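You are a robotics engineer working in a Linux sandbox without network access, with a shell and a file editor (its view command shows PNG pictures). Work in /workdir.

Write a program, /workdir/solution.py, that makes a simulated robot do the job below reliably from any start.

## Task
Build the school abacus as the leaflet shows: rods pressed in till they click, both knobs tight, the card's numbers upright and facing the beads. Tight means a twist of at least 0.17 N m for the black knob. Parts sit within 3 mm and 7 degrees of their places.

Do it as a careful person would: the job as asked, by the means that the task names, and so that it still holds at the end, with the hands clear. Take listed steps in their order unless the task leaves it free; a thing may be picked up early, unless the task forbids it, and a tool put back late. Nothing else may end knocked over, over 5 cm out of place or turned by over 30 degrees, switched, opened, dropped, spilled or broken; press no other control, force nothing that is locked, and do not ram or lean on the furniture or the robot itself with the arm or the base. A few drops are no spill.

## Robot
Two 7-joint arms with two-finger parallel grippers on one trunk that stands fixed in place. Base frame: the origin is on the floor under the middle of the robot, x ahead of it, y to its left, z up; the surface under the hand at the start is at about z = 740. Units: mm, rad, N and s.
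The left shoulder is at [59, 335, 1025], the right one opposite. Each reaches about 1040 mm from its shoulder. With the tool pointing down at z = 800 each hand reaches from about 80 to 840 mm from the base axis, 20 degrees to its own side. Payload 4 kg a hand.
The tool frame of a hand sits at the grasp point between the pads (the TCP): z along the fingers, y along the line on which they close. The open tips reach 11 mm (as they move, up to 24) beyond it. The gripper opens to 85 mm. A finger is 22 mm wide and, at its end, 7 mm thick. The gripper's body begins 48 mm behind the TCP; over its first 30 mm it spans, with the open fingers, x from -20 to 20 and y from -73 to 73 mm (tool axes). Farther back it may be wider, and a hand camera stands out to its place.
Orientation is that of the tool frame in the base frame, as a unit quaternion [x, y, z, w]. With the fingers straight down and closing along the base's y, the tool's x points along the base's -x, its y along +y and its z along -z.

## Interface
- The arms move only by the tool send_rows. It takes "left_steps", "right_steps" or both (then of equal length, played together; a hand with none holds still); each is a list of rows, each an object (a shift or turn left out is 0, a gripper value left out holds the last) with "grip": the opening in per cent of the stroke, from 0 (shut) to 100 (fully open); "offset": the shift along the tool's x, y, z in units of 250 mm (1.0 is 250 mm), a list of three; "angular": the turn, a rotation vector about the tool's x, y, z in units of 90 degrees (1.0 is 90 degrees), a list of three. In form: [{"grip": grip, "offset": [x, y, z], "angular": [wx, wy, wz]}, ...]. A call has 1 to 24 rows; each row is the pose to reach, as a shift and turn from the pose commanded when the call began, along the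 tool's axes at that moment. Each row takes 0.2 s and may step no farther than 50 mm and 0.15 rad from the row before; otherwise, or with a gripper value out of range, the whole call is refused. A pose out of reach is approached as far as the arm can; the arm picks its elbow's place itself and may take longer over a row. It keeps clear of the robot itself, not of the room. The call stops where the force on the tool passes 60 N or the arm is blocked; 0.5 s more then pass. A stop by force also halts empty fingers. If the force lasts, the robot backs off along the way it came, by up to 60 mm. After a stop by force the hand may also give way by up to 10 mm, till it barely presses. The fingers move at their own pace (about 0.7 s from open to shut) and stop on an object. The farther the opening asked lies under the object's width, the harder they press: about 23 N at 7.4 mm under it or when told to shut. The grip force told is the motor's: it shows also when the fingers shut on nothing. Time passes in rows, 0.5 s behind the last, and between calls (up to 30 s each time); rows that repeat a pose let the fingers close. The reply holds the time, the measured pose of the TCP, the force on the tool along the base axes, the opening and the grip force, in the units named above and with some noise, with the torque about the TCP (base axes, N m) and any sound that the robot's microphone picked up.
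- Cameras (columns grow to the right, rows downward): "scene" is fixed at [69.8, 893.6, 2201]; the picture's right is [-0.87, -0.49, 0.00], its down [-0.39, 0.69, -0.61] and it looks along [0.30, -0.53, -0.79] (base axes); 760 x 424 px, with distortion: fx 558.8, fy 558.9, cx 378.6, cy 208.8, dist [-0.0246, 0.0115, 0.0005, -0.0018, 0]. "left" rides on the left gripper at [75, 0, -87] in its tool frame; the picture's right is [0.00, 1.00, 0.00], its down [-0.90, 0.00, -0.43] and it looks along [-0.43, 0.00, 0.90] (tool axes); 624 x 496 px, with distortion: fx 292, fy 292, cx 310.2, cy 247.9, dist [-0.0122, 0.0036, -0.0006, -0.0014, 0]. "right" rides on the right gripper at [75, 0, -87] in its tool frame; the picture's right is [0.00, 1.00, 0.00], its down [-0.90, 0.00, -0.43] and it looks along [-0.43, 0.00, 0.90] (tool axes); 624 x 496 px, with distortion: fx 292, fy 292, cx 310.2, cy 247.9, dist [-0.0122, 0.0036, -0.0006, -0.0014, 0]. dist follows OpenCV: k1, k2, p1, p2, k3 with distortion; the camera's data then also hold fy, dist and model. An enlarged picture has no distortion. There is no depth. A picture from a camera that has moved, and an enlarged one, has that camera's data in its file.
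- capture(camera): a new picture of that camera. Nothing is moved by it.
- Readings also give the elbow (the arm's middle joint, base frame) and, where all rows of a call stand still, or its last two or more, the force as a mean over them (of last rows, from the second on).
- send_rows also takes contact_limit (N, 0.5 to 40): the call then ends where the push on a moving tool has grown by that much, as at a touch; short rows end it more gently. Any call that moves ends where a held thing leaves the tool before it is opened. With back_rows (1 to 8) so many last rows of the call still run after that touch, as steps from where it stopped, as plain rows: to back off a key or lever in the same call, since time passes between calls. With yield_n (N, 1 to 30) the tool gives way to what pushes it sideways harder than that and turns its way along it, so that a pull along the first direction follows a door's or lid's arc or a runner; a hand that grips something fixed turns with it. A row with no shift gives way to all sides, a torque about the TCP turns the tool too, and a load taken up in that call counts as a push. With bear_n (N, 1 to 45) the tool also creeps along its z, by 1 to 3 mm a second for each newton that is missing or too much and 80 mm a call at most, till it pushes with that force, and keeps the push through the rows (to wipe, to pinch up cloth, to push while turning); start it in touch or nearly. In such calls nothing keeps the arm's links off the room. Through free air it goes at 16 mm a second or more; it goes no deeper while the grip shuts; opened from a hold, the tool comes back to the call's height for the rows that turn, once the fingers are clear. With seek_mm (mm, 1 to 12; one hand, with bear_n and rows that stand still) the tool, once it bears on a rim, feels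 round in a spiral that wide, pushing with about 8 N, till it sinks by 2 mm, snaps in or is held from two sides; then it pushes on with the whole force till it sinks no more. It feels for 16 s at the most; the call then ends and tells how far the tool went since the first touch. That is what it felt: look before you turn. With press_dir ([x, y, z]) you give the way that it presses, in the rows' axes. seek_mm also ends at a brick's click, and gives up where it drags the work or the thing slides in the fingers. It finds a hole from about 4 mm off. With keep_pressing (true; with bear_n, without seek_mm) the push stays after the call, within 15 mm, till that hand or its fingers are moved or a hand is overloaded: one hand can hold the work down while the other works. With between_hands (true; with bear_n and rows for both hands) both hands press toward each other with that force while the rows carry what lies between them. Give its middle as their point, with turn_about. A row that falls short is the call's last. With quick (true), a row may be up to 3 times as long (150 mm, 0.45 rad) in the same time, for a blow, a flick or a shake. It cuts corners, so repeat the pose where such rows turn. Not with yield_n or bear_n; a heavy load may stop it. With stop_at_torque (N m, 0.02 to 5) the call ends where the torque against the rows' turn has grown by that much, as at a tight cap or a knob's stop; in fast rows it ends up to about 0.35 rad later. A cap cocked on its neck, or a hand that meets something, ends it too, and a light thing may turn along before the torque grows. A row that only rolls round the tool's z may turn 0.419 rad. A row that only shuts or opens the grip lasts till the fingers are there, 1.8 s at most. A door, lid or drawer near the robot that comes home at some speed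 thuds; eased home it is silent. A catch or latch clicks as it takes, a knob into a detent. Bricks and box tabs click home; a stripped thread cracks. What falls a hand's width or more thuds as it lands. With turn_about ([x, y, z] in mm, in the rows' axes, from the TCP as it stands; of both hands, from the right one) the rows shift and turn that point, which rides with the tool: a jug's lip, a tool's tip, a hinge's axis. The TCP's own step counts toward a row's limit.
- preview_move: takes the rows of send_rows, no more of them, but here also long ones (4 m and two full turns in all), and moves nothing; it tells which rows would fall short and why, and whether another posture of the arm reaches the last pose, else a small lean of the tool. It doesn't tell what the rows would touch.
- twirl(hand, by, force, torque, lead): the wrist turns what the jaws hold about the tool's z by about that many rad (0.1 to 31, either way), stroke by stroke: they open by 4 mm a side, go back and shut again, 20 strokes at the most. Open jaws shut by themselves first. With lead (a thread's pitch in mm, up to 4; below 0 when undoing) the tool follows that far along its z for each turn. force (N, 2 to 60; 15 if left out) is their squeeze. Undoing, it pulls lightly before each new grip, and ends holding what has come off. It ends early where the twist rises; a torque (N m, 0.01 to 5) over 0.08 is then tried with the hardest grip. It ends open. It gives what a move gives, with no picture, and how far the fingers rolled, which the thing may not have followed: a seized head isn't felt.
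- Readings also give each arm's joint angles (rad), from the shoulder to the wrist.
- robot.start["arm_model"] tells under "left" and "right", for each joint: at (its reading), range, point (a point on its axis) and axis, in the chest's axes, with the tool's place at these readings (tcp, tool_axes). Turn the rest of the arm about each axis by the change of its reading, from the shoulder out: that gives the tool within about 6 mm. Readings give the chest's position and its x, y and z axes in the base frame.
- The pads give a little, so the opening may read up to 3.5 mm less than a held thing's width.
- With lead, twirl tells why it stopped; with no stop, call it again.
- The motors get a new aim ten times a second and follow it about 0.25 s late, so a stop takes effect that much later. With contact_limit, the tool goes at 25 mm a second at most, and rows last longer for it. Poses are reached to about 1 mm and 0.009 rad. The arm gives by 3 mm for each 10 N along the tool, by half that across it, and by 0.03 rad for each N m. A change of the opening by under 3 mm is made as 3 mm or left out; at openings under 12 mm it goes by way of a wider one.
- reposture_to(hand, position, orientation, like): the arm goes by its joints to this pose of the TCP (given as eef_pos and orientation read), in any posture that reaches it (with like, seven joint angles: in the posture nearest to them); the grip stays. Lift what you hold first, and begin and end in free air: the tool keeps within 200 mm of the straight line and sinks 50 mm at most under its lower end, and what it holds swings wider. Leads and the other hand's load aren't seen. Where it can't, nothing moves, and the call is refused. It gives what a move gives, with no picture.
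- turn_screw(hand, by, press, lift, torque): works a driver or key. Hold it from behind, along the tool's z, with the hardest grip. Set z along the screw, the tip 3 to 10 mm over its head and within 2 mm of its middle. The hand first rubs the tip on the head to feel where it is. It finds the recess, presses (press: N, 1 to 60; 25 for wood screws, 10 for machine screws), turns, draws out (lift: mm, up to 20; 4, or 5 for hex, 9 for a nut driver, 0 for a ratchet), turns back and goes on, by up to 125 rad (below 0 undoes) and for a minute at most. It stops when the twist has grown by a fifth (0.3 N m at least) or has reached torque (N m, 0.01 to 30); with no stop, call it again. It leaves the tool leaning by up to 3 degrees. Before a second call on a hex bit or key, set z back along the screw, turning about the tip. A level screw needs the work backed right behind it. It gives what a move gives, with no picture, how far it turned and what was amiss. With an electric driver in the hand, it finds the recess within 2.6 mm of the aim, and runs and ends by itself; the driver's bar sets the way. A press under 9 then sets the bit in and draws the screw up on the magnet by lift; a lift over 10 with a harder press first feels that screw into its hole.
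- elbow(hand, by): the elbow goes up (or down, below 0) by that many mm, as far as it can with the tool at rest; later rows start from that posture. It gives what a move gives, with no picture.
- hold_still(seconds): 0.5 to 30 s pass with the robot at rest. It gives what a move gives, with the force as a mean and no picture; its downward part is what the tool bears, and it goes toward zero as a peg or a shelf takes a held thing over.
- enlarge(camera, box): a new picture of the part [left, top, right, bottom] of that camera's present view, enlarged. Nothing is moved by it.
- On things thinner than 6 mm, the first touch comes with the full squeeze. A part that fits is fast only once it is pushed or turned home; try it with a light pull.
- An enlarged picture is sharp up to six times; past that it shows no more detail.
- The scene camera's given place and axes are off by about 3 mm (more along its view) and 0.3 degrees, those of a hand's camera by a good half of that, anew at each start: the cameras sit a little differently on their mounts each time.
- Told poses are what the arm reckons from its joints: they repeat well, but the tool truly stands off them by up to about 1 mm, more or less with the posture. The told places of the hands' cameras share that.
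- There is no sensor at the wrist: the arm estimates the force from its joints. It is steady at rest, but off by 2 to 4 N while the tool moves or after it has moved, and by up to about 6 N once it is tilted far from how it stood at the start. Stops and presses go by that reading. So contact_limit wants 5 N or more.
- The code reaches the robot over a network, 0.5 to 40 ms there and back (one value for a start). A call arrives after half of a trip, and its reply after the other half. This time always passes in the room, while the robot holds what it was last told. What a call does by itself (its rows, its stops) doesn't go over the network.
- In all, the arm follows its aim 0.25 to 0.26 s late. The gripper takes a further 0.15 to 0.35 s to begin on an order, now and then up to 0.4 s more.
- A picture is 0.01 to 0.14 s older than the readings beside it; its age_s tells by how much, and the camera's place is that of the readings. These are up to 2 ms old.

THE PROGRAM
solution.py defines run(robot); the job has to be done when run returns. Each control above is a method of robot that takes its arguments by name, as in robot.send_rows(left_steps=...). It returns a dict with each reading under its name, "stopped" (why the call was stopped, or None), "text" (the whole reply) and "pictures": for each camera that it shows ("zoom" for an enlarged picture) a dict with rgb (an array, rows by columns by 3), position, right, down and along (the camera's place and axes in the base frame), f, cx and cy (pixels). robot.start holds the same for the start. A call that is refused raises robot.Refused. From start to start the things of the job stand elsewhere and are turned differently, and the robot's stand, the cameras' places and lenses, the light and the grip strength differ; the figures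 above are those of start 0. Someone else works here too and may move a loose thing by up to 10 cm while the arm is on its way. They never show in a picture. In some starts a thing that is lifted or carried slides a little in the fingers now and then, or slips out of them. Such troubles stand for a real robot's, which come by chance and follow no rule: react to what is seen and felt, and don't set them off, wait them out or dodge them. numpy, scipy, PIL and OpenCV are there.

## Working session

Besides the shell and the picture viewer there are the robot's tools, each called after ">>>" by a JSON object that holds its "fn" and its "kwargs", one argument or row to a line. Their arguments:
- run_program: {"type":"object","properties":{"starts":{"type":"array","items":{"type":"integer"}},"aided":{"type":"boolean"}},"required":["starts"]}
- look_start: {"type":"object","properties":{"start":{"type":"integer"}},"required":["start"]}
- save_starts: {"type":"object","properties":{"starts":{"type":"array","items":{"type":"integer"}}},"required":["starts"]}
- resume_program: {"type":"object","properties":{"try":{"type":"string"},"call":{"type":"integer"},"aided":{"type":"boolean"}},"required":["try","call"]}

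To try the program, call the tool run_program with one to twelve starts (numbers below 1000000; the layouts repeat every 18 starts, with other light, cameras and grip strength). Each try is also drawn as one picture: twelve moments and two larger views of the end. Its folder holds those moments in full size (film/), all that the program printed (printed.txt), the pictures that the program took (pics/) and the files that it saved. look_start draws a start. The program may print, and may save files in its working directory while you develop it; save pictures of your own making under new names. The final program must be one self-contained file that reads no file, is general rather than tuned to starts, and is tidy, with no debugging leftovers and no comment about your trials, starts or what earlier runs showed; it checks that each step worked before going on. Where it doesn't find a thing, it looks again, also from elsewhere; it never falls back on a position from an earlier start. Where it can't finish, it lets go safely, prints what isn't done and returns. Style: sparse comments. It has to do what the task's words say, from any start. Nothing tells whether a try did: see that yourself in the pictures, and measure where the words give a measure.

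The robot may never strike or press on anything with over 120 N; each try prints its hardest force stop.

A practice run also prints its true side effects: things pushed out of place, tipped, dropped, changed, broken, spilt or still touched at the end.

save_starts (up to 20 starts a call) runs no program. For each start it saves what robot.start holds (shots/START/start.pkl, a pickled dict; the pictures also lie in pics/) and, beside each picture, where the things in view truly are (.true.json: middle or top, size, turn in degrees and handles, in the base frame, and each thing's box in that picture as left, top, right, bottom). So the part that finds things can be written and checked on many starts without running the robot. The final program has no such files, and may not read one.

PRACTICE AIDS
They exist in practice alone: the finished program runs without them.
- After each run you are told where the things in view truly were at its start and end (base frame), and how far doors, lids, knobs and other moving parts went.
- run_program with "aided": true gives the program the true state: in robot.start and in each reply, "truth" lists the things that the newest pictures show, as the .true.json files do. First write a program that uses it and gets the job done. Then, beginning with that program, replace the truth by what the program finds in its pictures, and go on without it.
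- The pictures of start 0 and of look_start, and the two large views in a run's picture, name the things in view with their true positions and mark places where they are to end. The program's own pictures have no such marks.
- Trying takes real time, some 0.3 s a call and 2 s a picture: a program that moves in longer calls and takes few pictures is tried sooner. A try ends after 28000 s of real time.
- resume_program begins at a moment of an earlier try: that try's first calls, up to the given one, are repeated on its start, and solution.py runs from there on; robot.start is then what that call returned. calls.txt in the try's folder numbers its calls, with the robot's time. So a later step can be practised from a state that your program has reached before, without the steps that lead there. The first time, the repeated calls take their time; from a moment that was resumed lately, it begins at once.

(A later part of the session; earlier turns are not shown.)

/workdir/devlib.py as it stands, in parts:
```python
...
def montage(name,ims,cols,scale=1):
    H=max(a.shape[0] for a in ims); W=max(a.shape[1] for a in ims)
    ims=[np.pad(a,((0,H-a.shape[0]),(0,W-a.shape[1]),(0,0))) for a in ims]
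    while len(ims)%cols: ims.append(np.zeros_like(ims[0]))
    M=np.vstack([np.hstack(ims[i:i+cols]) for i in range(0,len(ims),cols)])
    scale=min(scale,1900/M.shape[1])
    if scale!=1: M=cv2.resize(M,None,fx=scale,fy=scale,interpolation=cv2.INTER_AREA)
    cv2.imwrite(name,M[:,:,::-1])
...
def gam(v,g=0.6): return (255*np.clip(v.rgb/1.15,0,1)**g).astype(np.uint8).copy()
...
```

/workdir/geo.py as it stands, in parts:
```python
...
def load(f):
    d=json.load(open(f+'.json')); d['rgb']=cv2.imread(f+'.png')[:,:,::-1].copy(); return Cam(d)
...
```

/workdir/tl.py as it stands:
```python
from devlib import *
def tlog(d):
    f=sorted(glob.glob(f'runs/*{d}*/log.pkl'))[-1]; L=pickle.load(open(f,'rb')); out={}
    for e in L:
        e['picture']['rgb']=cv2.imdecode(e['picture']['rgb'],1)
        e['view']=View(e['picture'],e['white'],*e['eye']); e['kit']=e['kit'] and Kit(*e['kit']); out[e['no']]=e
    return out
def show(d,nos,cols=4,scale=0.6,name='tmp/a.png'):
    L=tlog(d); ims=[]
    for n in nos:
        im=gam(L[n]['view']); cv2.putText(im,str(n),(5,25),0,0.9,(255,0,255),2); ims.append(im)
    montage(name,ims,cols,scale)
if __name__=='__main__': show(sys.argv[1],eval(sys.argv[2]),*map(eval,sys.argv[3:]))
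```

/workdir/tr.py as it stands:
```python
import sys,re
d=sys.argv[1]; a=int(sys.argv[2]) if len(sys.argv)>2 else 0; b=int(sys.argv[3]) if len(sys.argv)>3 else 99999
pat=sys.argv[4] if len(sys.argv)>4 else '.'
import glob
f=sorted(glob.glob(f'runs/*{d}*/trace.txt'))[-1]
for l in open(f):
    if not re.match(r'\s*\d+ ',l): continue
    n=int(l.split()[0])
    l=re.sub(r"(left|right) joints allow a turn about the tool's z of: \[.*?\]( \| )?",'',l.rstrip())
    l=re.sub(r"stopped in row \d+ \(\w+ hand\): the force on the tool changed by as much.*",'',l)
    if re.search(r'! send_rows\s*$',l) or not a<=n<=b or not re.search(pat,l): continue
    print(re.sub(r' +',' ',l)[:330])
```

>>> {"fn": "run_program", "kwargs": {
  "starts": [132,133,134,135,136,137,138,139,140,141,142,143],
  "aided": true
}}

```text
start 132: the program ran to its end; ended at 1248 s after 746 calls; force stops 0; side effects: none; picture: runs/045_start132/film.png
truly, at the start (base frame, mm): red bead middle [606.0, 497.0, 759.0], turned 81.0 degrees; red bead middle [771.0, 492.0, 747.0], turned -155.0 degrees; red bead middle [527.0, 558.0, 747.0], turned 63.0 degrees; yellow bead middle [448.0, 466.0, 747.0], turned 68.0 degrees; yellow bead middle [733.0, 117.0, 759.0], turned -175.0 degrees; green bead middle [768.0, 363.0, 747.0], turned -169.0 degrees; green bead middle [708.0, 481.0, 759.0], turned 11.0 degrees; green bead middle [737.0, 216.0, 759.0], turned -162.0 degrees; green bead middle [458.0, 367.0, 753.0], turned -77.0 degrees; blue bead middle [459.0, 326.0, 752.0], turned -40.0 degrees; blue bead middle [654.0, 374.0, 759.0], turned 96.0 degrees; top rail middle [510.0, 140.0, 765.0], turned -90.0 degrees; number card middle [693.0, -130.0, 814.0], turned -90.0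 degrees; steel rod middle [517.0, -61.0, 798.0], turned -90.0 degrees; steel rod middle [517.0, -107.0, 798.0], turned -90.0 degrees; steel rod middle [517.0, -154.0, 798.0], turned -90.0 degrees
truly, at the end (base frame, mm): red bead middle [601.0, 211.0, 781.0], turned 82.0 degrees; red bead middle [600.0, 211.0, 809.0], turned -102.0 degrees; red bead middle [601.0, 211.0, 795.0], turned 67.0 degrees; yellow bead middle [601.0, 163.0, 781.0], turned 24.0 degrees; yellow bead middle [601.0, 163.0, 795.0], turned 150.0 degrees; green bead middle [602.0, 116.0, 809.0], turned -145.0 degrees; green bead middle [601.0, 115.0, 781.0], turned 2.0 degrees; green bead middle [602.0, 116.0, 795.0], turned -172.0 degrees; green bead middle [601.0, 116.0, 823.0], turned -127.0 degrees; blue bead middle [631.0, 63.0, 781.0], turned 89.0 degrees; blue bead middle [600.0, 67.0, 781.0], turned 64.0 degrees; top rail middle [506.0, 140.0, 765.0], turned -94.0 degrees; number card middle [695.0, -130.0, 814.0], turned -90.0 degrees; steel rod middle [601.0, 212.0, 806.0], turned -75.0 degrees; steel rod middle [601.0, 164.0, 806.0], turned -75.0 degrees; steel rod middle [601.0, 116.0, 806.0], turned -68.0 degrees
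recover: the grip missed
drop 1 green [-47. -59. -10.] t30 ok 99 s
drop 2 green [ 4. 95. 12.] t39 ok 59 s
drop 3 green [123. 111.  -9.] t90 ok 54 s
drop 4 green [24. 66. 13.] t127 ok 84 s
drop 5 green [ 81. -17. -15.] t180 ok 39 s
drop 6 green [ -59. -125.  -15.] t0 ok 31 s
drop 7 blue [ 35. -99.  13.] t90 ok 64 s
drop 8 blue [-70. -78.  -9.] t90 ok 77 s
drop 9 blue [ -87. -155.  -15.] t180 ok 39 s
drop 10 blue [ 31. -75.   7.] t0 ok 39 s
real 1444 sim 1247.9 calls 746

start 133: the program ran to its end; ended at 743 s after 407 calls; force stops 0; side effects: none; picture: runs/045_start133/film.png
truly, at the start (base frame, mm): red bead middle [590.0, 489.0, 747.0], turned -120.0 degrees; red bead middle [766.0, 309.0, 747.0], turned 118.0 degrees; red bead middle [452.0, 258.0, 747.0], turned 110.0 degrees; yellow bead middle [634.0, 331.0, 759.0], turned 12.0 degrees; yellow bead middle [664.0, 483.0, 753.0], turned 12.0 degrees; green bead middle [805.0, 395.0, 747.0], turned 142.0 degrees; green bead middle [662.0, 280.0, 759.0], turned -31.0 degrees; green bead middle [506.0, 395.0, 759.0], turned 113.0 degrees; green bead middle [450.0, 457.0, 747.0], turned -21.0 degrees; blue bead middle [731.0, 49.0, 759.0], turned 98.0 degrees; blue bead middle [687.0, 369.0, 759.0], turned 159.0 degrees; top rail middle [510.0, 90.0, 765.0], turned -90.0 degrees; number card middle [693.0, -180.0, 814.0], turned -90.0 degrees; steel rod middle [517.0, -111.0, 798.0], turned -90.0 degrees; steel rod middle [517.0, -157.0, 798.0], turned -90.0 degrees; steel rod middle [517.0, -204.0, 798.0], turned -90.0 degrees
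truly, at the end (base frame, mm): red bead middle [602.0, 162.0, 781.0], turned -109.0 degrees; red bead middle [602.0, 162.0, 809.0], turned 22.0 degrees; red bead middle [602.0, 161.0, 795.0], turned 69.0 degrees; yellow bead middle [602.0, 114.0, 781.0], turned 5.0 degrees; yellow bead middle [602.0, 114.0, 795.0], turned -83.0 degrees; green bead middle [603.0, 66.0, 823.0], turned 165.0 degrees; green bead middle [603.0, 66.0, 781.0], turned -33.0 degrees; green bead middle [602.0, 67.0, 795.0], turned 115.0 degrees; green bead middle [603.0, 66.0, 809.0], turned -45.0 degrees; blue bead middle [606.0, 40.0, 792.0], turned -101.0 degrees; blue bead middle [602.0, 17.0, 781.0], turned 145.0 degrees; top rail middle [510.0, 90.0, 765.0], turned -90.0 degrees; number card middle [695.0, -180.0, 814.0], turned -90.0 degrees; steel rod middle [602.0, 162.0, 806.0], turned -60.0 degrees; steel rod middle [602.0, 114.0, 806.0], turned -120.0 degrees; steel rod middle [602.0, 66.0, 806.0], turned -90.0 degrees
recover: the grip missed
recover: there is no room to take the part
recover: there is no room to take the part
recover: there is no room to take the part
recover: there is no room to take the part
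recover: there is no room to take the part
recover: there is no room to take the part
recover: there is no room to take the part
drop 1 blue [  2. -50.  20.] t130 FAILED at call 407
real 832 sim 743.1 calls 407

start 134: the program ran to its end; ended at 1573 s after 852 calls; force stops 0; side effects: none; picture: runs/045_start134/film.png
truly, at the start (base frame, mm): red bead middle [403.0, 22.0, 747.0], turned 143.0 degrees; red bead middle [726.0, 124.0, 747.0], turned 30.0 degrees; red bead middle [492.0, 338.0, 747.0], turned 62.0 degrees; yellow bead middle [518.0, 288.0, 759.0], turned -149.0 degrees; yellow bead middle [439.0, 208.0, 759.0], turned -14.0 degrees; green bead middle [738.0, 218.0, 747.0], turned -133.0 degrees; green bead middle [436.0, 357.0, 747.0], turned 53.0 degrees; green bead middle [648.0, 292.0, 759.0], turned -101.0 degrees; green bead middle [587.0, 355.0, 747.0], turned -111.0 degrees; blue bead middle [409.0, 290.0, 752.0], turned 107.0 degrees; blue bead middle [643.0, 134.0, 759.0], turned -57.0 degrees; top rail middle [460.0, -60.0, 765.0], turned -90.0 degrees; number card middle [643.0, -330.0, 814.0], turned -90.0 degrees; steel rod middle [467.0, -261.0, 798.0], turned -90.0 degrees; steel rod middle [467.0, -307.0, 798.0], turned -90.0 degrees; steel rod middle [467.0, -354.0, 798.0], turned -90.0 degrees
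truly, at the end (base frame, mm): red bead middle [552.0, 13.0, 781.0], turned -141.0 degrees; red bead middle [552.0, 12.0, 809.0], turned 67.0 degrees; red bead middle [552.0, 13.0, 795.0], turned 67.0 degrees; yellow bead middle [551.0, -35.0, 781.0], turned -142.0 degrees; yellow bead middle [551.0, -35.0, 795.0], turned -46.0 degrees; green bead middle [677.0, -238.0, 759.0], turned 102.0 degrees; green bead middle [552.0, -83.0, 795.0], turned 47.0 degrees; green bead middle [553.0, -83.0, 809.0], turned -99.0 degrees; green bead middle [551.0, -84.0, 781.0], turned -122.0 degrees; blue bead middle [651.0, -17.0, 759.0], turned -81.0 degrees; blue bead middle [552.0, -130.0, 781.0], turned -60.0 degrees; top rail middle [453.0, -60.0, 765.0], turned -95.0 degrees; number card middle [646.0, -330.0, 814.0], turned -90.0 degrees; steel rod middle [552.0, 13.0, 806.0], turned -91.0 degrees; steel rod middle [552.0, -35.0, 806.0], turned -90.0 degrees; steel rod middle [552.0, -83.0, 806.0], turned -90.0 degrees
drop 1 green [ 27. -14.   7.] t0 ok 49 s
drop 2 green [ 26. -17.   7.] t0 ok 36 s
drop 3 green [165.  86. -27.] t180 ok 37 s
recover: there is no room to take the part
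recover: there is no room to take the part
recover: there is no room to take the part
recover: there is no room to take the part
recover: there is no room to take the part
recover: there is no room to take the part
recover: there is no room to take the part
recover: there is no room to take the part
drop 4 green [ 117. -209.   -9.] t90 FAILED at call 532
drop 5 blue [184. -12. -21.] t55 ok 62 s
drop 6 blue [ 93. -44. -15.] t180 ok 42 s
drop 7 blue [ 164. -130.  -27.] t0 ok 61 s
drop 8 blue [-51. -12. -12.] t20 ok 64 s
drop 9 blue [ -4. -97.   7.] t0 ok 68 s
recover: something is in the fingers' way
drop 10 blue [-14. -88.  12.] t48 ok 107 s
real 1831 sim 1572.7 calls 852

start 135: the program ran to its end; ended at 1286 s after 734 calls; force stops 0; side effects: none; picture: runs/045_start135/film.png
truly, at the start (base frame, mm): red bead middle [672.0, 79.0, 759.0], turned 95.0 degrees; red bead middle [665.0, 145.0, 759.0], turned -90.0 degrees; red bead middle [548.0, 333.0, 753.0], turned -4.0 degrees; yellow bead middle [675.0, 8.0, 759.0], turned 32.0 degrees; yellow bead middle [611.0, 365.0, 747.0], turned -2.0 degrees; green bead middle [715.0, 251.0, 747.0], turned 136.0 degrees; green bead middle [402.0, 260.0, 747.0], turned -52.0 degrees; green bead middle [412.0, 91.0, 753.0], turned 143.0 degrees; green bead middle [620.0, 118.0, 759.0], turned 6.0 degrees; blue bead middle [620.0, 218.0, 759.0], turned 64.0 degrees; blue bead middle [433.0, 318.0, 759.0], turned 158.0 degrees; top rail middle [460.0, -60.0, 765.0], turned -90.0 degrees; number card middle [643.0, -330.0, 814.0], turned -90.0 degrees; steel rod middle [467.0, -261.0, 798.0], turned -90.0 degrees; steel rod middle [467.0, -307.0, 798.0], turned -90.0 degrees; steel rod middle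 [467.0, -354.0, 798.0], turned -90.0 degrees
truly, at the end (base frame, mm): red bead middle [553.0, 12.0, 795.0], turned 91.0 degrees; red bead middle [552.0, 12.0, 781.0], turned -96.0 degrees; red bead middle [552.0, 11.0, 809.0], turned 29.0 degrees; yellow bead middle [552.0, -36.0, 795.0], turned 28.0 degrees; yellow bead middle [551.0, -37.0, 781.0], turned 9.0 degrees; green bead middle [552.0, -84.0, 809.0], turned 169.0 degrees; green bead middle [552.0, -85.0, 795.0], turned -99.0 degrees; green bead middle [551.0, -85.0, 823.0], turned -34.0 degrees; green bead middle [553.0, -84.0, 781.0], turned 9.0 degrees; blue bead middle [553.0, -132.0, 781.0], turned 60.0 degrees; blue bead middle [750.0, 131.0, 747.0], turned -6.0 degrees; top rail middle [449.0, -60.0, 765.0], turned -98.0 degrees; number card middle [646.0, -330.0, 814.0], turned -90.0 degrees; steel rod middle [552.0, 11.0, 806.0], turned -90.0 degrees; steel rod middle [552.0, -37.0, 806.0], turned -90.0 degrees; steel rod middle [552.0, -85.0, 806.0], turned -90.0 degrees
drop 1 green [-53.  97. -12.] t17 ok 66 s
drop 2 green [ 99. -78. -15.] t180 ok 51 s
drop 3 green [-54. -75. -15.] t0 ok 40 s
drop 4 green [-65. -54.  -9.] t90 ok 77 s
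drop 5 green [ 107. -162.  -15.] t0 ok 90 s
drop 6 green [ 165. -131.  -21.] t90 ok 97 s
drop 7 blue [ -47. -113.  -10.] t40 ok 80 s
drop 8 blue [-26. -79.   7.] t0 ok 41 s
drop 9 blue [-65. -70. -15.] t180 ok 33 s
drop 10 blue [198. 193. -27.] t0 ok 42 s
real 1349 sim 1286.5 calls 734

start 136: the program ran to its end; ended at 1623 s after 978 calls; force stops 0; side effects: none; picture: runs/045_start136/film.png
truly, at the start (base frame, mm): red bead middle [614.0, 495.0, 747.0], turned -177.0 degrees; red bead middle [732.0, 265.0, 747.0], turned 8.0 degrees; red bead middle [494.0, 377.0, 759.0], turned 148.0 degrees; yellow bead middle [513.0, 259.0, 759.0], turned -147.0 degrees; yellow bead middle [713.0, 71.0, 753.0], turned 85.0 degrees; green bead middle [722.0, 443.0, 747.0], turned 74.0 degrees; green bead middle [508.0, 468.0, 759.0], turned -25.0 degrees; green bead middle [408.0, 146.0, 752.0], turned 109.0 degrees; green bead middle [460.0, 498.0, 747.0], turned -171.0 degrees; blue bead middle [593.0, 449.0, 759.0], turned -79.0 degrees; blue bead middle [697.0, 155.0, 759.0], turned -63.0 degrees; top rail middle [460.0, 90.0, 765.0], turned -90.0 degrees; number card middle [643.0, -180.0, 814.0], turned -90.0 degrees; steel rod middle [466.0, -111.0, 798.0], turned -90.0 degrees; steel rod middle [466.0, -157.0, 798.0], turned -90.0 degrees; steel rod middle [466.0, -204.0, 798.0], turned -90.0 degrees
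truly, at the end (base frame, mm): red bead middle [553.0, 163.0, 795.0], turned -177.0 degrees; red bead middle [552.0, 163.0, 809.0], turned 73.0 degrees; red bead middle [552.0, 162.0, 781.0], turned 147.0 degrees; yellow bead middle [553.0, 114.0, 781.0], turned -144.0 degrees; yellow bead middle [552.0, 115.0, 795.0], turned -145.0 degrees; green bead middle [553.0, 66.0, 809.0], turned 113.0 degrees; green bead middle [552.0, 67.0, 823.0], turned -8.0 degrees; green bead middle [552.0, 66.0, 795.0], turned 8.0 degrees; green bead middle [552.0, 66.0, 781.0], turned -173.0 degrees; blue bead middle [552.0, 18.0, 781.0], turned -80.0 degrees; blue bead middle [565.0, 50.0, 788.0], turned -141.0 degrees; top rail middle [454.0, 90.0, 765.0], turned -92.0 degrees; number card middle [645.0, -180.0, 814.0], turned -90.0 degrees; steel rod middle [552.0, 162.0, 806.0], turned -90.0 degrees; steel rod middle [552.0, 114.0, 806.0], turned -90.0 degrees; steel rod middle [552.0, 66.0, 806.0], turned -90.0 degrees
drop 1 green [29.  1.  7.] t0 ok 39 s
drop 2 green [-61. -35. -15.] t180 ok 29 s
drop 3 green [-72.  49. -10.] t48 ok 68 s
drop 4 green [190. -32. -27.] t0 ok 40 s
drop 5 green [28. 87.  7.] t0 ok 36 s
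drop 6 green [158. -49. -21.] t90 ok 59 s
recover: no blue part is to be seen
recover: no blue part is to be seen
recover: no blue part is to be seen
recover: no blue part is to be seen
recover: no blue part is to be seen
recover: no blue part is to be seen
recover: no blue part is to be seen
recover: no blue part is to be seen
drop 7 blue [ 13. -39.  14.] t89 FAILED at call 978
real 1593 sim 1622.8 calls 978

start 137: the program ran to its end; ended at 1110 s after 653 calls; force stops 0; side effects: none; picture: runs/045_start137/film.png
truly, at the start (base frame, mm): red bead middle [716.0, 107.0, 759.0], turned 83.0 degrees; red bead middle [729.0, 390.0, 759.0], turned 166.0 degrees; red bead middle [449.0, 220.0, 747.0], turned -1.0 degrees; yellow bead middle [749.0, 58.0, 759.0], turned -168.0 degrees; yellow bead middle [457.0, 328.0, 753.0], turned -84.0 degrees; green bead middle [793.0, 353.0, 747.0], turned 54.0 degrees; green bead middle [595.0, 298.0, 759.0], turned 66.0 degrees; green bead middle [716.0, 186.0, 759.0], turned -158.0 degrees; green bead middle [484.0, 441.0, 747.0], turned -108.0 degrees; blue bead middle [531.0, 352.0, 759.0], turned -6.0 degrees; blue bead middle [442.0, 122.0, 747.0], turned 94.0 degrees; top rail middle [510.0, 40.0, 765.0], turned -90.0 degrees; number card middle [693.0, -230.0, 814.0], turned -90.0 degrees; steel rod middle [517.0, -161.0, 798.0], turned -90.0 degrees; steel rod middle [517.0, -207.0, 798.0], turned -90.0 degrees; steel rod middle [517.0, -254.0, 798.0], turned -90.0 degrees
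truly, at the end (base frame, mm): red bead middle [602.0, 111.0, 809.0], turned 82.0 degrees; red bead middle [602.0, 111.0, 795.0], turned 165.0 degrees; red bead middle [602.0, 111.0, 781.0], turned -66.0 degrees; yellow bead middle [602.0, 64.0, 795.0], turned 162.0 degrees; yellow bead middle [602.0, 63.0, 781.0], turned 166.0 degrees; blue bead middle [602.0, -32.0, 781.0], turned -4.0 degrees; top rail middle [510.0, 40.0, 765.0], turned -90.0 degrees; steel rod middle [602.0, 111.0, 806.0], turned -135.0 degrees; steel rod middle [602.0, -33.0, 806.0], turned -90.0 degrees; black knob middle [429.0, -230.0, 749.0], turned -81.0 degrees
drop 1 blue unseen or on its rod ok 47 s
drop 2 blue [ 85.   1. -15.] t180 ok 48 s
drop 3 blue [ -7. -96.  11.] t158 ok 75 s
recover: no blue part is to be seen
recover: no blue part is to be seen
recover: no blue part is to be seen
recover: no blue part is to be seen
recover: no blue part is to be seen
recover: no blue part is to be seen
recover: no blue part is to be seen
recover: no blue part is to be seen
drop 4 blue [-1. 25. 35.] t180 FAILED at call 653
real 1071 sim 1109.8 calls 653

start 138: the program ran to its end; ended at 985 s after 579 calls; force stops 0; side effects: none; picture: runs/045_start138/film.png
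truly, at the start (base frame, mm): red bead middle [707.0, 263.0, 759.0], turned 39.0 degrees; red bead middle [720.0, 323.0, 759.0], turned -132.0 degrees; red bead middle [589.0, 348.0, 759.0], turned 121.0 degrees; yellow bead middle [520.0, 254.0, 759.0], turned 76.0 degrees; yellow bead middle [668.0, 357.0, 759.0], turned -46.0 degrees; green bead middle [772.0, 349.0, 747.0], turned 83.0 degrees; green bead middle [497.0, 498.0, 747.0], turned 124.0 degrees; green bead middle [599.0, 402.0, 759.0], turned 57.0 degrees; green bead middle [458.0, 275.0, 752.0], turned 4.0 degrees; blue bead middle [703.0, 160.0, 759.0], turned -109.0 degrees; blue bead middle [621.0, 504.0, 747.0], turned -46.0 degrees; top rail middle [510.0, 90.0, 765.0], turned -90.0 degrees; number card middle [693.0, -180.0, 814.0], turned -90.0 degrees; steel rod middle [516.0, -111.0, 798.0], turned -90.0 degrees; steel rod middle [516.0, -157.0, 798.0], turned -90.0 degrees; steel rod middle [516.0, -204.0, 798.0], turned -90.0 degrees
truly, at the end (base frame, mm): red bead middle [603.0, 162.0, 795.0], turned 39.0 degrees; red bead middle [602.0, 161.0, 809.0], turned -127.0 degrees; red bead middle [603.0, 161.0, 781.0], turned 121.0 degrees; yellow bead middle [603.0, 114.0, 781.0], turned 93.0 degrees; yellow bead middle [602.0, 113.0, 795.0], turned -68.0 degrees; green bead middle [602.0, 66.0, 823.0], turned 79.0 degrees; green bead middle [602.0, 66.0, 795.0], turned 122.0 degrees; green bead middle [602.0, 66.0, 781.0], turned 63.0 degrees; green bead middle [602.0, 66.0, 809.0], turned -97.0 degrees; blue bead middle [530.0, 72.0, 759.0], turned -157.0 degrees; blue bead middle [601.0, 17.0, 781.0], turned -52.0 degrees; top rail middle [506.0, 90.0, 765.0], turned -95.0 degrees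; number card middle [695.0, -180.0, 814.0], turned -90.0 degrees; steel rod middle [602.0, 161.0, 806.0], turned -60.0 degrees; steel rod middle [602.0, 113.0, 806.0], turned -134.0 degrees; steel rod middle [602.0, 65.0, 806.0], turned -90.0 degrees
drop 1 green counted as on its rod: unseen or on its rod
drop 2 blue [ -60. -159.  -15.] t180 ok 30 s
drop 3 blue [ 21. -41.   7.] t0 ok 90 s
recover: there is no room to take the part
drop 4 blue [  9. -46.  13.] t90 ok 112 s
drop 5 blue [88. 48. -9.] t90 ok 64 s
drop 6 blue [-55. -98. -15.] t180 ok 60 s
drop 7 blue [-74. -26.  -9.] t120 ok 62 s
real 1171 sim 985.1 calls 579

start 139: the program ran to its end; ended at 2024 s after 1221 calls; force stops 0; side effects: none; picture: runs/045_start139/film.png
truly, at the start (base frame, mm): red bead middle [429.0, 269.0, 759.0], turned 130.0 degrees; red bead middle [674.0, 313.0, 759.0], turned 104.0 degrees; red bead middle [499.0, 244.0, 759.0], turned 95.0 degrees; yellow bead middle [428.0, 363.0, 759.0], turned -178.0 degrees; yellow bead middle [632.0, 148.0, 759.0], turned -100.0 degrees; green bead middle [756.0, 255.0, 747.0], turned 127.0 degrees; green bead middle [443.0, 215.0, 759.0], turned 45.0 degrees; green bead middle [626.0, 364.0, 759.0], turned 59.0 degrees; green bead middle [715.0, 6.0, 753.0], turned -67.0 degrees; blue bead middle [411.0, 92.0, 753.0], turned -135.0 degrees; blue bead middle [540.0, 409.0, 747.0], turned -169.0 degrees; top rail middle [460.0, -10.0, 765.0], turned -90.0 degrees; number card middle [643.0, -280.0, 814.0], turned -90.0 degrees; steel rod middle [467.0, -211.0, 798.0], turned -90.0 degrees; steel rod middle [467.0, -257.0, 798.0], turned -90.0 degrees; steel rod middle [467.0, -304.0, 798.0], turned -90.0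 degrees
truly, at the end (base frame, mm): red bead middle [552.0, 62.0, 795.0], turned 132.0 degrees; red bead middle [552.0, 62.0, 809.0], turned 107.0 degrees; red bead middle [552.0, 61.0, 781.0], turned 93.0 degrees; yellow bead middle [589.0, 59.0, 787.0], turned 42.0 degrees; yellow bead middle [552.0, 13.0, 781.0], turned -101.0 degrees; green bead middle [552.0, -34.0, 795.0], turned 44.0 degrees; green bead middle [552.0, -34.0, 781.0], turned 45.0 degrees; blue bead middle [553.0, -83.0, 781.0], turned -155.0 degrees; top rail middle [460.0, -10.0, 765.0], turned -90.0 degrees; number card middle [646.0, -280.0, 814.0], turned -90.0 degrees; steel rod middle [552.0, 61.0, 806.0], turned -94.0 degrees; steel rod middle [552.0, -83.0, 806.0], turned -89.0 degrees; black knob middle [387.0, -302.0, 749.0], turned 61.0 degrees
recover: no yellow part is to be seen
recover: no yellow part is to be seen
recover: no yellow part is to be seen
recover: no yellow part is to be seen
recover: no yellow part is to be seen
recover: no yellow part is to be seen
recover: no yellow part is to be seen
recover: no yellow part is to be seen
drop 1 yellow [36. 69. 12.] t90 FAILED at call 461
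drop 2 green [260. 180. -28.] t180 ok 45 s
drop 3 green [36. 28. 12.] t90 ok 76 s
drop 4 green [-18. -64.   6.] t0 ok 100 s
drop 5 green [ 33. -96.   7.] t0 ok 40 s
drop 6 green [206. -33. -27.] t0 ok 45 s
drop 7 green [-55. -52. -15.] t180 ok 40 s
recover: something is in the fingers' way
drop 8 blue [  7. -49.  14.] t86 ok 166 s
recover: no blue part is to be seen
recover: no blue part is to be seen
recover: no blue part is to be seen
recover: no blue part is to be seen
recover: no blue part is to be seen
recover: no blue part is to be seen
recover: no blue part is to be seen
recover: no blue part is to be seen
drop 9 blue [ -1. -24.  62.] t180 FAILED at call 1221
real 1865 sim 2024.2 calls 1221

start 140: the program ran to its end; ended at 1504 s after 808 calls; force stops 0; side effects: none; picture: runs/045_start140/film.png
truly, at the start (base frame, mm): red bead middle [741.0, 300.0, 759.0], turned -54.0 degrees; red bead middle [839.0, 382.0, 747.0], turned 44.0 degrees; red bead middle [535.0, 367.0, 759.0], turned 88.0 degrees; yellow bead middle [504.0, 92.0, 753.0], turned 101.0 degrees; yellow bead middle [641.0, 450.0, 759.0], turned -92.0 degrees; green bead middle [772.0, 404.0, 759.0], turned -93.0 degrees; green bead middle [808.0, 162.0, 753.0], turned -76.0 degrees; green bead middle [733.0, 227.0, 759.0], turned -53.0 degrees; green bead middle [814.0, 216.0, 747.0], turned 151.0 degrees; blue bead middle [777.0, 105.0, 759.0], turned -118.0 degrees; blue bead middle [560.0, 469.0, 759.0], turned 108.0 degrees; top rail middle [560.0, 90.0, 765.0], turned -90.0 degrees; number card middle [743.0, -180.0, 814.0], turned -90.0 degrees; steel rod middle [567.0, -111.0, 798.0], turned -90.0 degrees; steel rod middle [567.0, -157.0, 798.0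], turned -90.0 degrees; steel rod middle [567.0, -204.0, 798.0], turned -90.0 degrees
truly, at the end (base frame, mm): 
carry the arm was stopped on its way
drop 1 green unseen or on its rod ok 42 s
drop 2 green [191. 128. -27.] t180 ok 44 s
drop 3 green [119. -46. -15.] t0 ok 38 s
drop 4 green [-51. 114. -11.] t152 ok 59 s
drop 5 green [-58. -15.  -9.] t90 ok 99 s
drop 6 green [ 97. -63. -15.] t0 ok 35 s
drop 7 blue [ -9. -46.  14.] t72 ok 80 s
recover: something is in the fingers' way
drop 8 blue [-14. -95.   7.] t180 ok 221 s
recover: the grip missed
drop 9 blue [ 26. -83.   7.] t180 ok 171 s
drop 10 blue unseen or on its rod ok 39 s
real 1742 sim 1503.5 calls 808

start 141: the program ran to its end; ended at 1275 s after 720 calls; force stops 0; side effects: none; picture: runs/045_start141/film.png
truly, at the start (base frame, mm): red bead middle [549.0, 511.0, 747.0], turned 131.0 degrees; red bead middle [770.0, 259.0, 759.0], turned -141.0 degrees; red bead middle [649.0, 458.0, 759.0], turned 97.0 degrees; yellow bead middle [796.0, 72.0, 759.0], turned -148.0 degrees; yellow bead middle [608.0, 286.0, 759.0], turned 27.0 degrees; green bead middle [783.0, 337.0, 759.0], turned 96.0 degrees; green bead middle [635.0, 381.0, 759.0], turned 81.0 degrees; green bead middle [507.0, 297.0, 751.0], turned 55.0 degrees; green bead middle [712.0, 366.0, 759.0], turned -56.0 degrees; blue bead middle [760.0, 119.0, 759.0], turned -89.0 degrees; blue bead middle [719.0, 442.0, 759.0], turned -132.0 degrees; top rail middle [560.0, 90.0, 765.0], turned -90.0 degrees; number card middle [743.0, -180.0, 814.0], turned -90.0 degrees; steel rod middle [566.0, -111.0, 798.0], turned -90.0 degrees; steel rod middle [566.0, -157.0, 798.0], turned -90.0 degrees; steel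 rod middle [566.0, -204.0, 798.0], turned -90.0 degrees
truly, at the end (base frame, mm): 
drop 1 green [ 26. -49.   7.] t0 ok 41 s
drop 2 green [180. 238. -27.] t180 ok 43 s
recover: something is in the fingers' way
drop 3 green [-18.  -1.   7.] t0 ok 109 s
drop 4 green [ 28. -48.   7.] t0 ok 39 s
drop 5 green [ 86.  70. -15.] t180 ok 40 s
drop 6 green [ 30. -16.   7.] t180 ok 37 s
drop 7 blue [  9. -45.  13.] t90 ok 61 s
drop 8 blue [ 21. -44.   7.] t0 ok 84 s
recover: there is no room to take the part
recover: there is no room to take the part
recover: there is no room to take the part
recover: there is no room to take the part
recover: there is no room to take the part
recover: there is no room to take the part
recover: there is no room to take the part
recover: there is no room to take the part
drop 9 blue unseen or on its rod FAILED at call 720
real 1504 sim 1275.2 calls 720

start 142: the program ran to its end; ended at 1123 s after 641 calls; force stops 0; side effects: none; picture: runs/045_start142/film.png
truly, at the start (base frame, mm): red bead middle [819.0, -42.0, 747.0], turned 4.0 degrees; red bead middle [827.0, 262.0, 747.0], turned 91.0 degrees; red bead middle [506.0, -47.0, 747.0], turned -169.0 degrees; yellow bead middle [583.0, 349.0, 747.0], turned 98.0 degrees; yellow bead middle [522.0, 353.0, 747.0], turned 135.0 degrees; green bead middle [781.0, 125.0, 759.0], turned -40.0 degrees; green bead middle [750.0, 45.0, 759.0], turned 121.0 degrees; green bead middle [579.0, 295.0, 759.0], turned -115.0 degrees; green bead middle [506.0, 225.0, 747.0], turned -94.0 degrees; blue bead middle [634.0, 114.0, 759.0], turned 8.0 degrees; blue bead middle [730.0, 132.0, 759.0], turned -158.0 degrees; top rail middle [560.0, -60.0, 765.0],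 turned -90.0 degrees; number card middle [743.0, -330.0, 814.0], turned -90.0 degrees; steel rod middle [567.0, -261.0, 798.0], turned -90.0 degrees; steel rod middle [567.0, -307.0, 798.0], turned -90.0 degrees; steel rod middle [567.0, -354.0, 798.0], turned -90.0 degrees
truly, at the end (base frame, mm): red bead middle [652.0, 11.0, 809.0], turned 96.0 degrees; red bead middle [652.0, 13.0, 795.0], turned 26.0 degrees; red bead middle [652.0, 12.0, 781.0], turned -121.0 degrees; yellow bead middle [652.0, -37.0, 781.0], turned 134.0 degrees; yellow bead middle [652.0, -36.0, 795.0], turned 159.0 degrees; green bead middle [652.0, -85.0, 795.0], turned -88.0 degrees; green bead middle [652.0, -85.0, 809.0], turned 104.0 degrees; green bead middle [653.0, -84.0, 781.0], turned -78.0 degrees; green bead middle [652.0, -84.0, 823.0], turned -158.0 degrees; blue bead middle [652.0, -132.0, 781.0], turned 3.0 degrees; blue bead middle [593.0, 120.0, 759.0], turned -18.0 degrees; top rail middle [558.0, -60.0, 765.0], turned -90.0 degrees; number card middle [746.0, -330.0, 814.0], turned -90.0 degrees; steel rod middle [652.0, 12.0, 806.0], turned -120.0 degrees; steel rod middle [652.0, -36.0, 806.0], turned -105.0 degrees; steel rod middle [652.0, -84.0, 806.0], turned -90.0 degrees
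drop 1 green [ 30. -61.   7.] t180 ok 43 s
drop 2 green [ 5. -3. 13.] t90 ok 63 s
drop 3 green [ 184. -126.  -27.] t0 ok 39 s
drop 4 green [ 99. -81. -15.] t180 ok 39 s
drop 5 green [ -65. -109.   -9.] t90 ok 80 s
drop 6 green [-54. -71. -15.] t180 ok 36 s
drop 7 blue [116. -52. -15.] t180 ok 44 s
drop 8 blue [ -96. -154.  -15.] t0 ok 36 s
drop 9 blue [-68.  23. -12.] t162 ok 67 s
drop 10 blue [-52. -43. -12.] t19 ok 65 s
real 1225 sim 1122.9 calls 641

start 143: the program ran to its end; ended at 1921 s after 1122 calls; force stops 0; side effects: none; picture: runs/045_start143/film.png
truly, at the start (base frame, mm): red bead middle [548.0, 292.0, 759.0], turned 142.0 degrees; red bead middle [635.0, 391.0, 747.0], turned -158.0 degrees; red bead middle [549.0, 241.0, 759.0], turned -53.0 degrees; yellow bead middle [374.0, 251.0, 759.0], turned 159.0 degrees; yellow bead middle [673.0, 72.0, 747.0], turned -66.0 degrees; green bead middle [698.0, 237.0, 747.0], turned 134.0 degrees; green bead middle [351.0, 388.0, 747.0], turned 176.0 degrees; green bead middle [444.0, 264.0, 759.0], turned -18.0 degrees; green bead middle [441.0, 397.0, 747.0], turned -76.0 degrees; blue bead middle [552.0, 174.0, 759.0], turned 12.0 degrees; blue bead middle [568.0, 341.0, 759.0], turned 73.0 degrees; top rail middle [410.0, -10.0, 765.0], turned -90.0 degrees; number card middle [593.0, -280.0, 814.0], turned -90.0 degrees; steel rod middle [416.0, -211.0, 798.0], turned -90.0 degrees; steel rod middle [416.0, -257.0, 798.0], turned -90.0 degrees; steel rod middle [416.0, -304.0, 798.0], turned -90.0 degrees
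truly, at the end (base frame, mm): red bead middle [501.0, 61.0, 795.0], turned 142.0 degrees; red bead middle [502.0, 62.0, 809.0], turned -158.0 degrees; red bead middle [502.0, 62.0, 781.0], turned -48.0 degrees; yellow bead middle [501.0, 13.0, 781.0], turned -178.0 degrees; yellow bead middle [521.0, -16.0, 781.0], turned 5.0 degrees; green bead middle [502.0, -34.0, 823.0], turned 142.0 degrees; green bead middle [502.0, -36.0, 795.0], turned 178.0 degrees; green bead middle [502.0, -36.0, 781.0], turned -22.0 degrees; green bead middle [502.0, -35.0, 809.0], turned -56.0 degrees; blue bead middle [601.0, -5.0, 759.0], turned 99.0 degrees; blue bead middle [503.0, -83.0, 781.0], turned 43.0 degrees; top rail middle [409.0, -10.0, 765.0], turned -91.0 degrees; number card middle [595.0, -280.0, 814.0], turned -90.0 degrees; steel rod middle [502.0, 61.0, 806.0], turned -90.0 degrees; steel rod middle [502.0, 13.0, 806.0], turned -90.0 degrees; steel rod middle [502.0, -35.0, 806.0], turned -102.0 degrees
recover: no yellow part is to be seen
recover: no yellow part is to be seen
recover: no yellow part is to be seen
recover: no yellow part is to be seen
recover: no yellow part is to be seen
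recover: no yellow part is to be seen
recover: no yellow part is to be seen
recover: no yellow part is to be seen
drop 1 yellow [24. 11.  6.] t180 FAILED at call 474
recover: something is in the fingers' way
drop 2 green [-6.  0. 12.] t90 ok 106 s
drop 3 green [-54.   5. -10.] t90 ok 124 s
recover: something is in the fingers' way
recover: something is in the fingers' way
recover: something is in the fingers' way
recover: something is in the fingers' way
recover: something is in the fingers' way
drop 4 green [ 31. -23.   6.] t180 ok 239 s
drop 5 green [-55.  -9. -16.] t0 ok 37 s
drop 6 green [218. 299. -22.] t90 ok 59 s
drop 7 green unseen or on its rod ok 67 s
bead: the part has slipped out of the fingers
drop 8 blue [135.  62. -16.] t0 ok 56 s
drop 9 blue unseen or on its rod ok 47 s
drop 10 blue [-72. -67. -10.] t90 ok 65 s
real 1860 sim 1920.8 calls 1122
```

```bash
cd /workdir; cat > t_railmv.py <<'E'
import pickle,glob,sys,numpy as np
for f in sorted(glob.glob('runs/%s_*/log.pkl'%sys.argv[1])):
    L=pickle.load(open(f,'rb')); last=None; out=[]
    for e in L:
        for t in e['truth'] or []:
            if t['name']=='top rail':
                c=(*t['centre'],t['yaw'])
                if last and np.abs(np.subtract(c,last[1])).max()>1.5: out.append('%d-%d %s'%(last[0],e['no'],np.subtract(c,last[1]).round().astype(int)))
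                last=(e['no'],c)
    print(f.split('/')[1],out)
E
python3 t_railmv.py 045
```

```text
045_start132 ['261-270 [-2  0  0 -1]']
045_start133 []
045_start134 ['700-709 [-7  0  0 -5]']
045_start135 ['272-281 [-2  0  0  3]', '598-609 [ -8   0   0 -11]']
045_start136 ['291-301 [-5  0  0 -3]']
045_start137 []
045_start138 ['300-309 [-1  0  0 -2]', '486-496 [-2  0  0 -2]']
045_start139 []
045_start140 ['392-401 [-6  1  0  1]']
045_start141 []
045_start142 []
045_start143 []
```

```bash
cd /workdir; t(){ python3 tr.py $1 $2 $3 | grep -v "survey -\?[0-9]" | grep -v survey_table | cut -c1-200; echo; }; t 045_start135 590 610; t 045_start134 694 710; t 045_start136 284 302
```

```text
 592 1040 count_beads pic592 -> 1
 592 1040 attempt fetch . blue .
 592 1040 inspect l blue(-119.9 381.8 -20.0)
 596 1045 fit_thing pic594 -> blue(-119.6 378.6 -15.0) t0/0 err=[-0.3 -0.7 -0.5] t0
 598 1049 track pic598 -> . 0.56 d=[0.1 0.2 0. ]
 598 1049 take G[l c0.1 (-119.6 378.6 2.3) y-105 l0 hold[ 0. 0. 17.3] gap38] . 25
 600 1052 grip = 0 -> 27.3 at (-118.8 378.7 2.0) F[ 0.5 -0.4 0.9]
 601 1053 carry (-6.9 -91.0 115.3) y-105 l0
 603 1059 lower = (-6.3 -91.2 113.3) z886.8 (asked 886.1) F[ 0.7 -0.5 0. ] gap27.3
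 604 1060 grip = 40 -> 40.2 at (-6.2 -91.1 113.2) F[ 0.6 -0.9 -0.5]
 606 1062 DROP 7 blue -7 -91
 608 1069 WRIST right [-0.38 0.69 -0.77 2.23 1.1 0.15 -0.22] (-109.5 -99.2 37.0)
 609 1069 count_beads pic609 -> 1
 609 1069 attempt recover . blue .

 696 1294 fit_thing pic694 -> blue(99.8 -53.2 -15.0) t0/0 err=[-0.1 -1.7 -0.3] t0
 698 1298 orient = right [552.21 -59.37 773.75] 0.29
 700 1302 track pic700 -> . 0.64 d=[-0.4 2.8 0. ]
 700 1302 take G[r c0.1 (99.5 -52.9 2.3) y-45 l0 hold[ 0. 0. 17.3] gap38] . 25
 702 1305 grip = 0 -> 27.6 at (99.4 -52.8 2.7) F[ 0.4 -0.8 1.5]
 703 1306 carry (-21.3 -26.6 115.3) y-45 l0
 705 1310 grip = 40 -> 40.4 at (-21.0 -26.4 114.4) F[ 1.3 0.8 -1.3]
 707 1313 DROP 8 blue -21 -27
 709 1315 count_beads pic709 -> 1
 709 1315 attempt recover . blue .

 287 550 fit_thing pic285 -> green(29.4 0.9 7.0) t0/0 err=[ 0.2 -1. -0.2] t0
 289 554 orient = left [551.91 89.79 773.83] -0.01
 291 558 track pic291 -> . 0.50 d=[-0.2 0.1 0. ]
 291 558 take G[l c1.6 (32.2 0.2 25.3) y-0 l0 hold[-3. 0. 18.3] gap38] . 25
 293 561 grip = 0 -> 26.9 at (31.6 0.8 25.1) F[-0.6 -1. -0.7]
 294 562 carry (-20.8 -27.5 116.3) y-0 l0
 296 567 lower = (-21.1 -27.5 77.1) z850.9 (asked 851.6) F[0.4 2.3 0. ] gap26.9
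 297 568 grip = 40 -> 40.6 at (-21.0 -27.6 77.1) F[0.4 2.2 0. ]
 299 570 DROP 2 green -24 -27
 301 572 count_beads pic301 -> 3
 301 572 attempt recover . green .
```

```bash
cd /workdir; cat runs/*/printed.txt | grep -v "^drop\|^real" | sed -E 's/^[^:]*: //' | grep -E "^[a-z]" | cut -c1-60 | sort | uniq -c | sort -rn | head -30; grep -l "no longer" runs/*/printed.txt; grep -l "the rail" runs/*/printed.txt
```

```text
     54 there is no room to take the part
     50 no yellow part is to be seen
     43 the grip missed
     31 no blue part is to be seen
     28 the part has slipped out of the fingers
     24 the card is not down in its slot
     22 the force on the tool changed by as much as was asked; the c
     21 on purpose
     20 the fallen rod cannot be taken up
     20 r=f(s,*a,**k)
     19 the rod has not clicked
     18 the twist at the wrist rose to the torque asked for'] 
     16 the part is no longer where it was
     16 no green part is to be seen
     15 no red part is to be seen
     14 the rod is not in its hole
     10 something is in the fingers' way
      9 the arm was stopped on its way
      8 unsupported operand type(s) for *: 'NoneType' and 'float'
      8 self.drag(thing), lambda: self.relay(thing, onward, BY_FEEL)
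      8 return 'P[c%.1f %s above %s sink %s]'%(x.cost,_f(x.grasp),_f
      8 return 'G[%s c%.1f %s hold%s gap%s]'%(x.arm.side[0],x.cost,_
      8 no such part could be taken
      7 the card is not to be seen
      7 plan=job.attempt('recover',job.fetch,c,job.plan_bead); print
      6 fetched
      5 standing the red column's rod; standing the yellow column's 
      5 snap
      4 the part has turned in the fingers
      4 the part does not go in
runs/020_start36/printed.txt
runs/022_start59/printed.txt
runs/022_start67/printed.txt
runs/023_start75/printed.txt
runs/023_start79/printed.txt
runs/023_start87/printed.txt
runs/024_start101/printed.txt
runs/024_start105/printed.txt
runs/024_start94/printed.txt
runs/029_start108/printed.txt
runs/029_start109/printed.txt
runs/029_start119/printed.txt
runs/033_start132/printed.txt
runs/038_start150/printed.txt
runs/038_start152/printed.txt
runs/038_start154/printed.txt
runs/023_start76/printed.txt
```

```bash
cd /workdir; t(){ python3 tr.py $1 $2 $3 | grep -v "survey -\?[0-9]" | cut -c1-230; echo; }; n=$(grep "DROP 7" runs/045_start136/trace.txt | awk '{print $1}'); t 045_start136 $n $((n+50)); n=$(grep "DROP 1 " runs/045_start139/trace.txt | awk '{print $1}'); t 045_start139 $n $((n+40));  n=$(grep "DROP 1 " runs/045_start143/trace.txt | awk '{print $1}'); t 045_start143 $n $((n+40))
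```

```text
 524 936 DROP 7 blue 7 -66
 526 938 count_beads pic526 -> 1
 526 938 attempt recover . blue .
 535 951 survey_table = knob(134.0 -242.0 -20.0) knob(2.0 -182.0 -20.0) knob(-156.0 -360.0 -20.0)
 552 979 inspect l blue(398.0 6.0 -20.0)
 556 984 fit_thing pic554 -> None
 574 1014 inspect l blue(10.3 -48.2 7.0)

 171 304 DROP 1 yellow 0 40
 173 306 count_beads pic173 -> 1
 173 306 attempt recover . yellow .
 182 320 survey_table = yellow(38.8 66.5 7.5) green(75.2 378.0 -19.5) green(-110.2 225.3 -19.5) blue(-12.9 415.7 -19.5) blue(-139.7 103.2 -19.5) green(203.7 266.5 -19.5) green(164.7 18.4 -19.5) knob(44.0 -358.0 -20.0) knob(-162.0 
 182 320 inspect l yellow(38.8 66.5 7.5)
 187 330 fit_thing pic185 -> None
 209 364 put_back

 170 299 DROP 1 yellow 24 8
 172 300 count_beads pic172 -> 2
 174 304 count_beads pic174 -> 1
 174 304 attempt recover . yellow .
 183 316 survey_table = yellow(23.4 12.7 7.1) green(-56.6 278.3 -19.9) green(-57.5 406.3 -19.9) green(-147.5 399.2 -19.9) blue(70.1 355.2 -19.9) blue(52.5 185.3 -19.9) knob(-210.2 107.7 -19.9) green(195.1 246.1 -19.9) knob(54.0 -2
 183 316 inspect l yellow(23.4 12.7 7.1)
 188 327 fit_thing pic186 -> None
 210 358 put_back
```

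```bash
cd /workdir; grep -h "the rail" runs/023_start76/printed.txt | head -3; grep -h "no longer" runs/038_*/printed.txt runs/033_start132/printed.txt runs/029*/printed.txt; python3 - <<'E'
from tl import *
ims=[]
for d,ns in (('045_start139',[185,187]),('045_start143',[186,188]),('045_start136',[528,530,533,535,576,578,579,580])):
    L=tlog(d)
    for n in ns:
        if n in L:
            im=gam(L[n]['view']); cv2.putText(im,d[-3:]+' '+str(n),(5,25),0,0.9,(255,0,255),2); ims.append(im)
montage('tmp/a.png',ims,4,0.7)
E
python3 tr.py 045_start136 574 640 | grep -v "survey -\?[0-9]" | cut -c1-200
```

```text
fitting the top rail: the rail does not lie on its posts
threading red bead 3: the part is no longer where it was
threading red bead 2: the part is no longer where it was
threading green bead 2: the part is no longer where it was
threading red bead 1: the part is no longer where it was
threading yellow bead 2: the part is no longer where it was
threading red bead 1: the part is no longer where it was
threading green bead 2: the part is no longer where it was
 574 1014 inspect l blue(10.3 -48.2 7.0)
 578 1021 fit_thing pic576 -> None
 600 1053 put_back
 609 1066 survey_table = knob(132.0 -246.0 -20.0) knob(2.0 -182.0 -20.0) knob(-158.0 -360.0 -20.0)
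 628 1094 inspect l blue(10.4 -48.2 7.0)
 632 1100 fit_thing pic630 -> Nonebash:  4505 Killed                     python3 - <<'E'
from tl import *
ims=[]
for d,ns in (('045_start139',[185,187]),('045_start143',[186,188]),('045_start136',[528,530,533,535,576,578,579,580])):
    L=tlog(d)
    for n in ns:
        if n in L:
            im=gam(L[n]['view']); cv2.putText(im,d[-3:]+' '+str(n),(5,25),0,0.9,(255,0,255),2); ims.append(im)
montage('tmp/a.png',ims,4,0.7)
E
```

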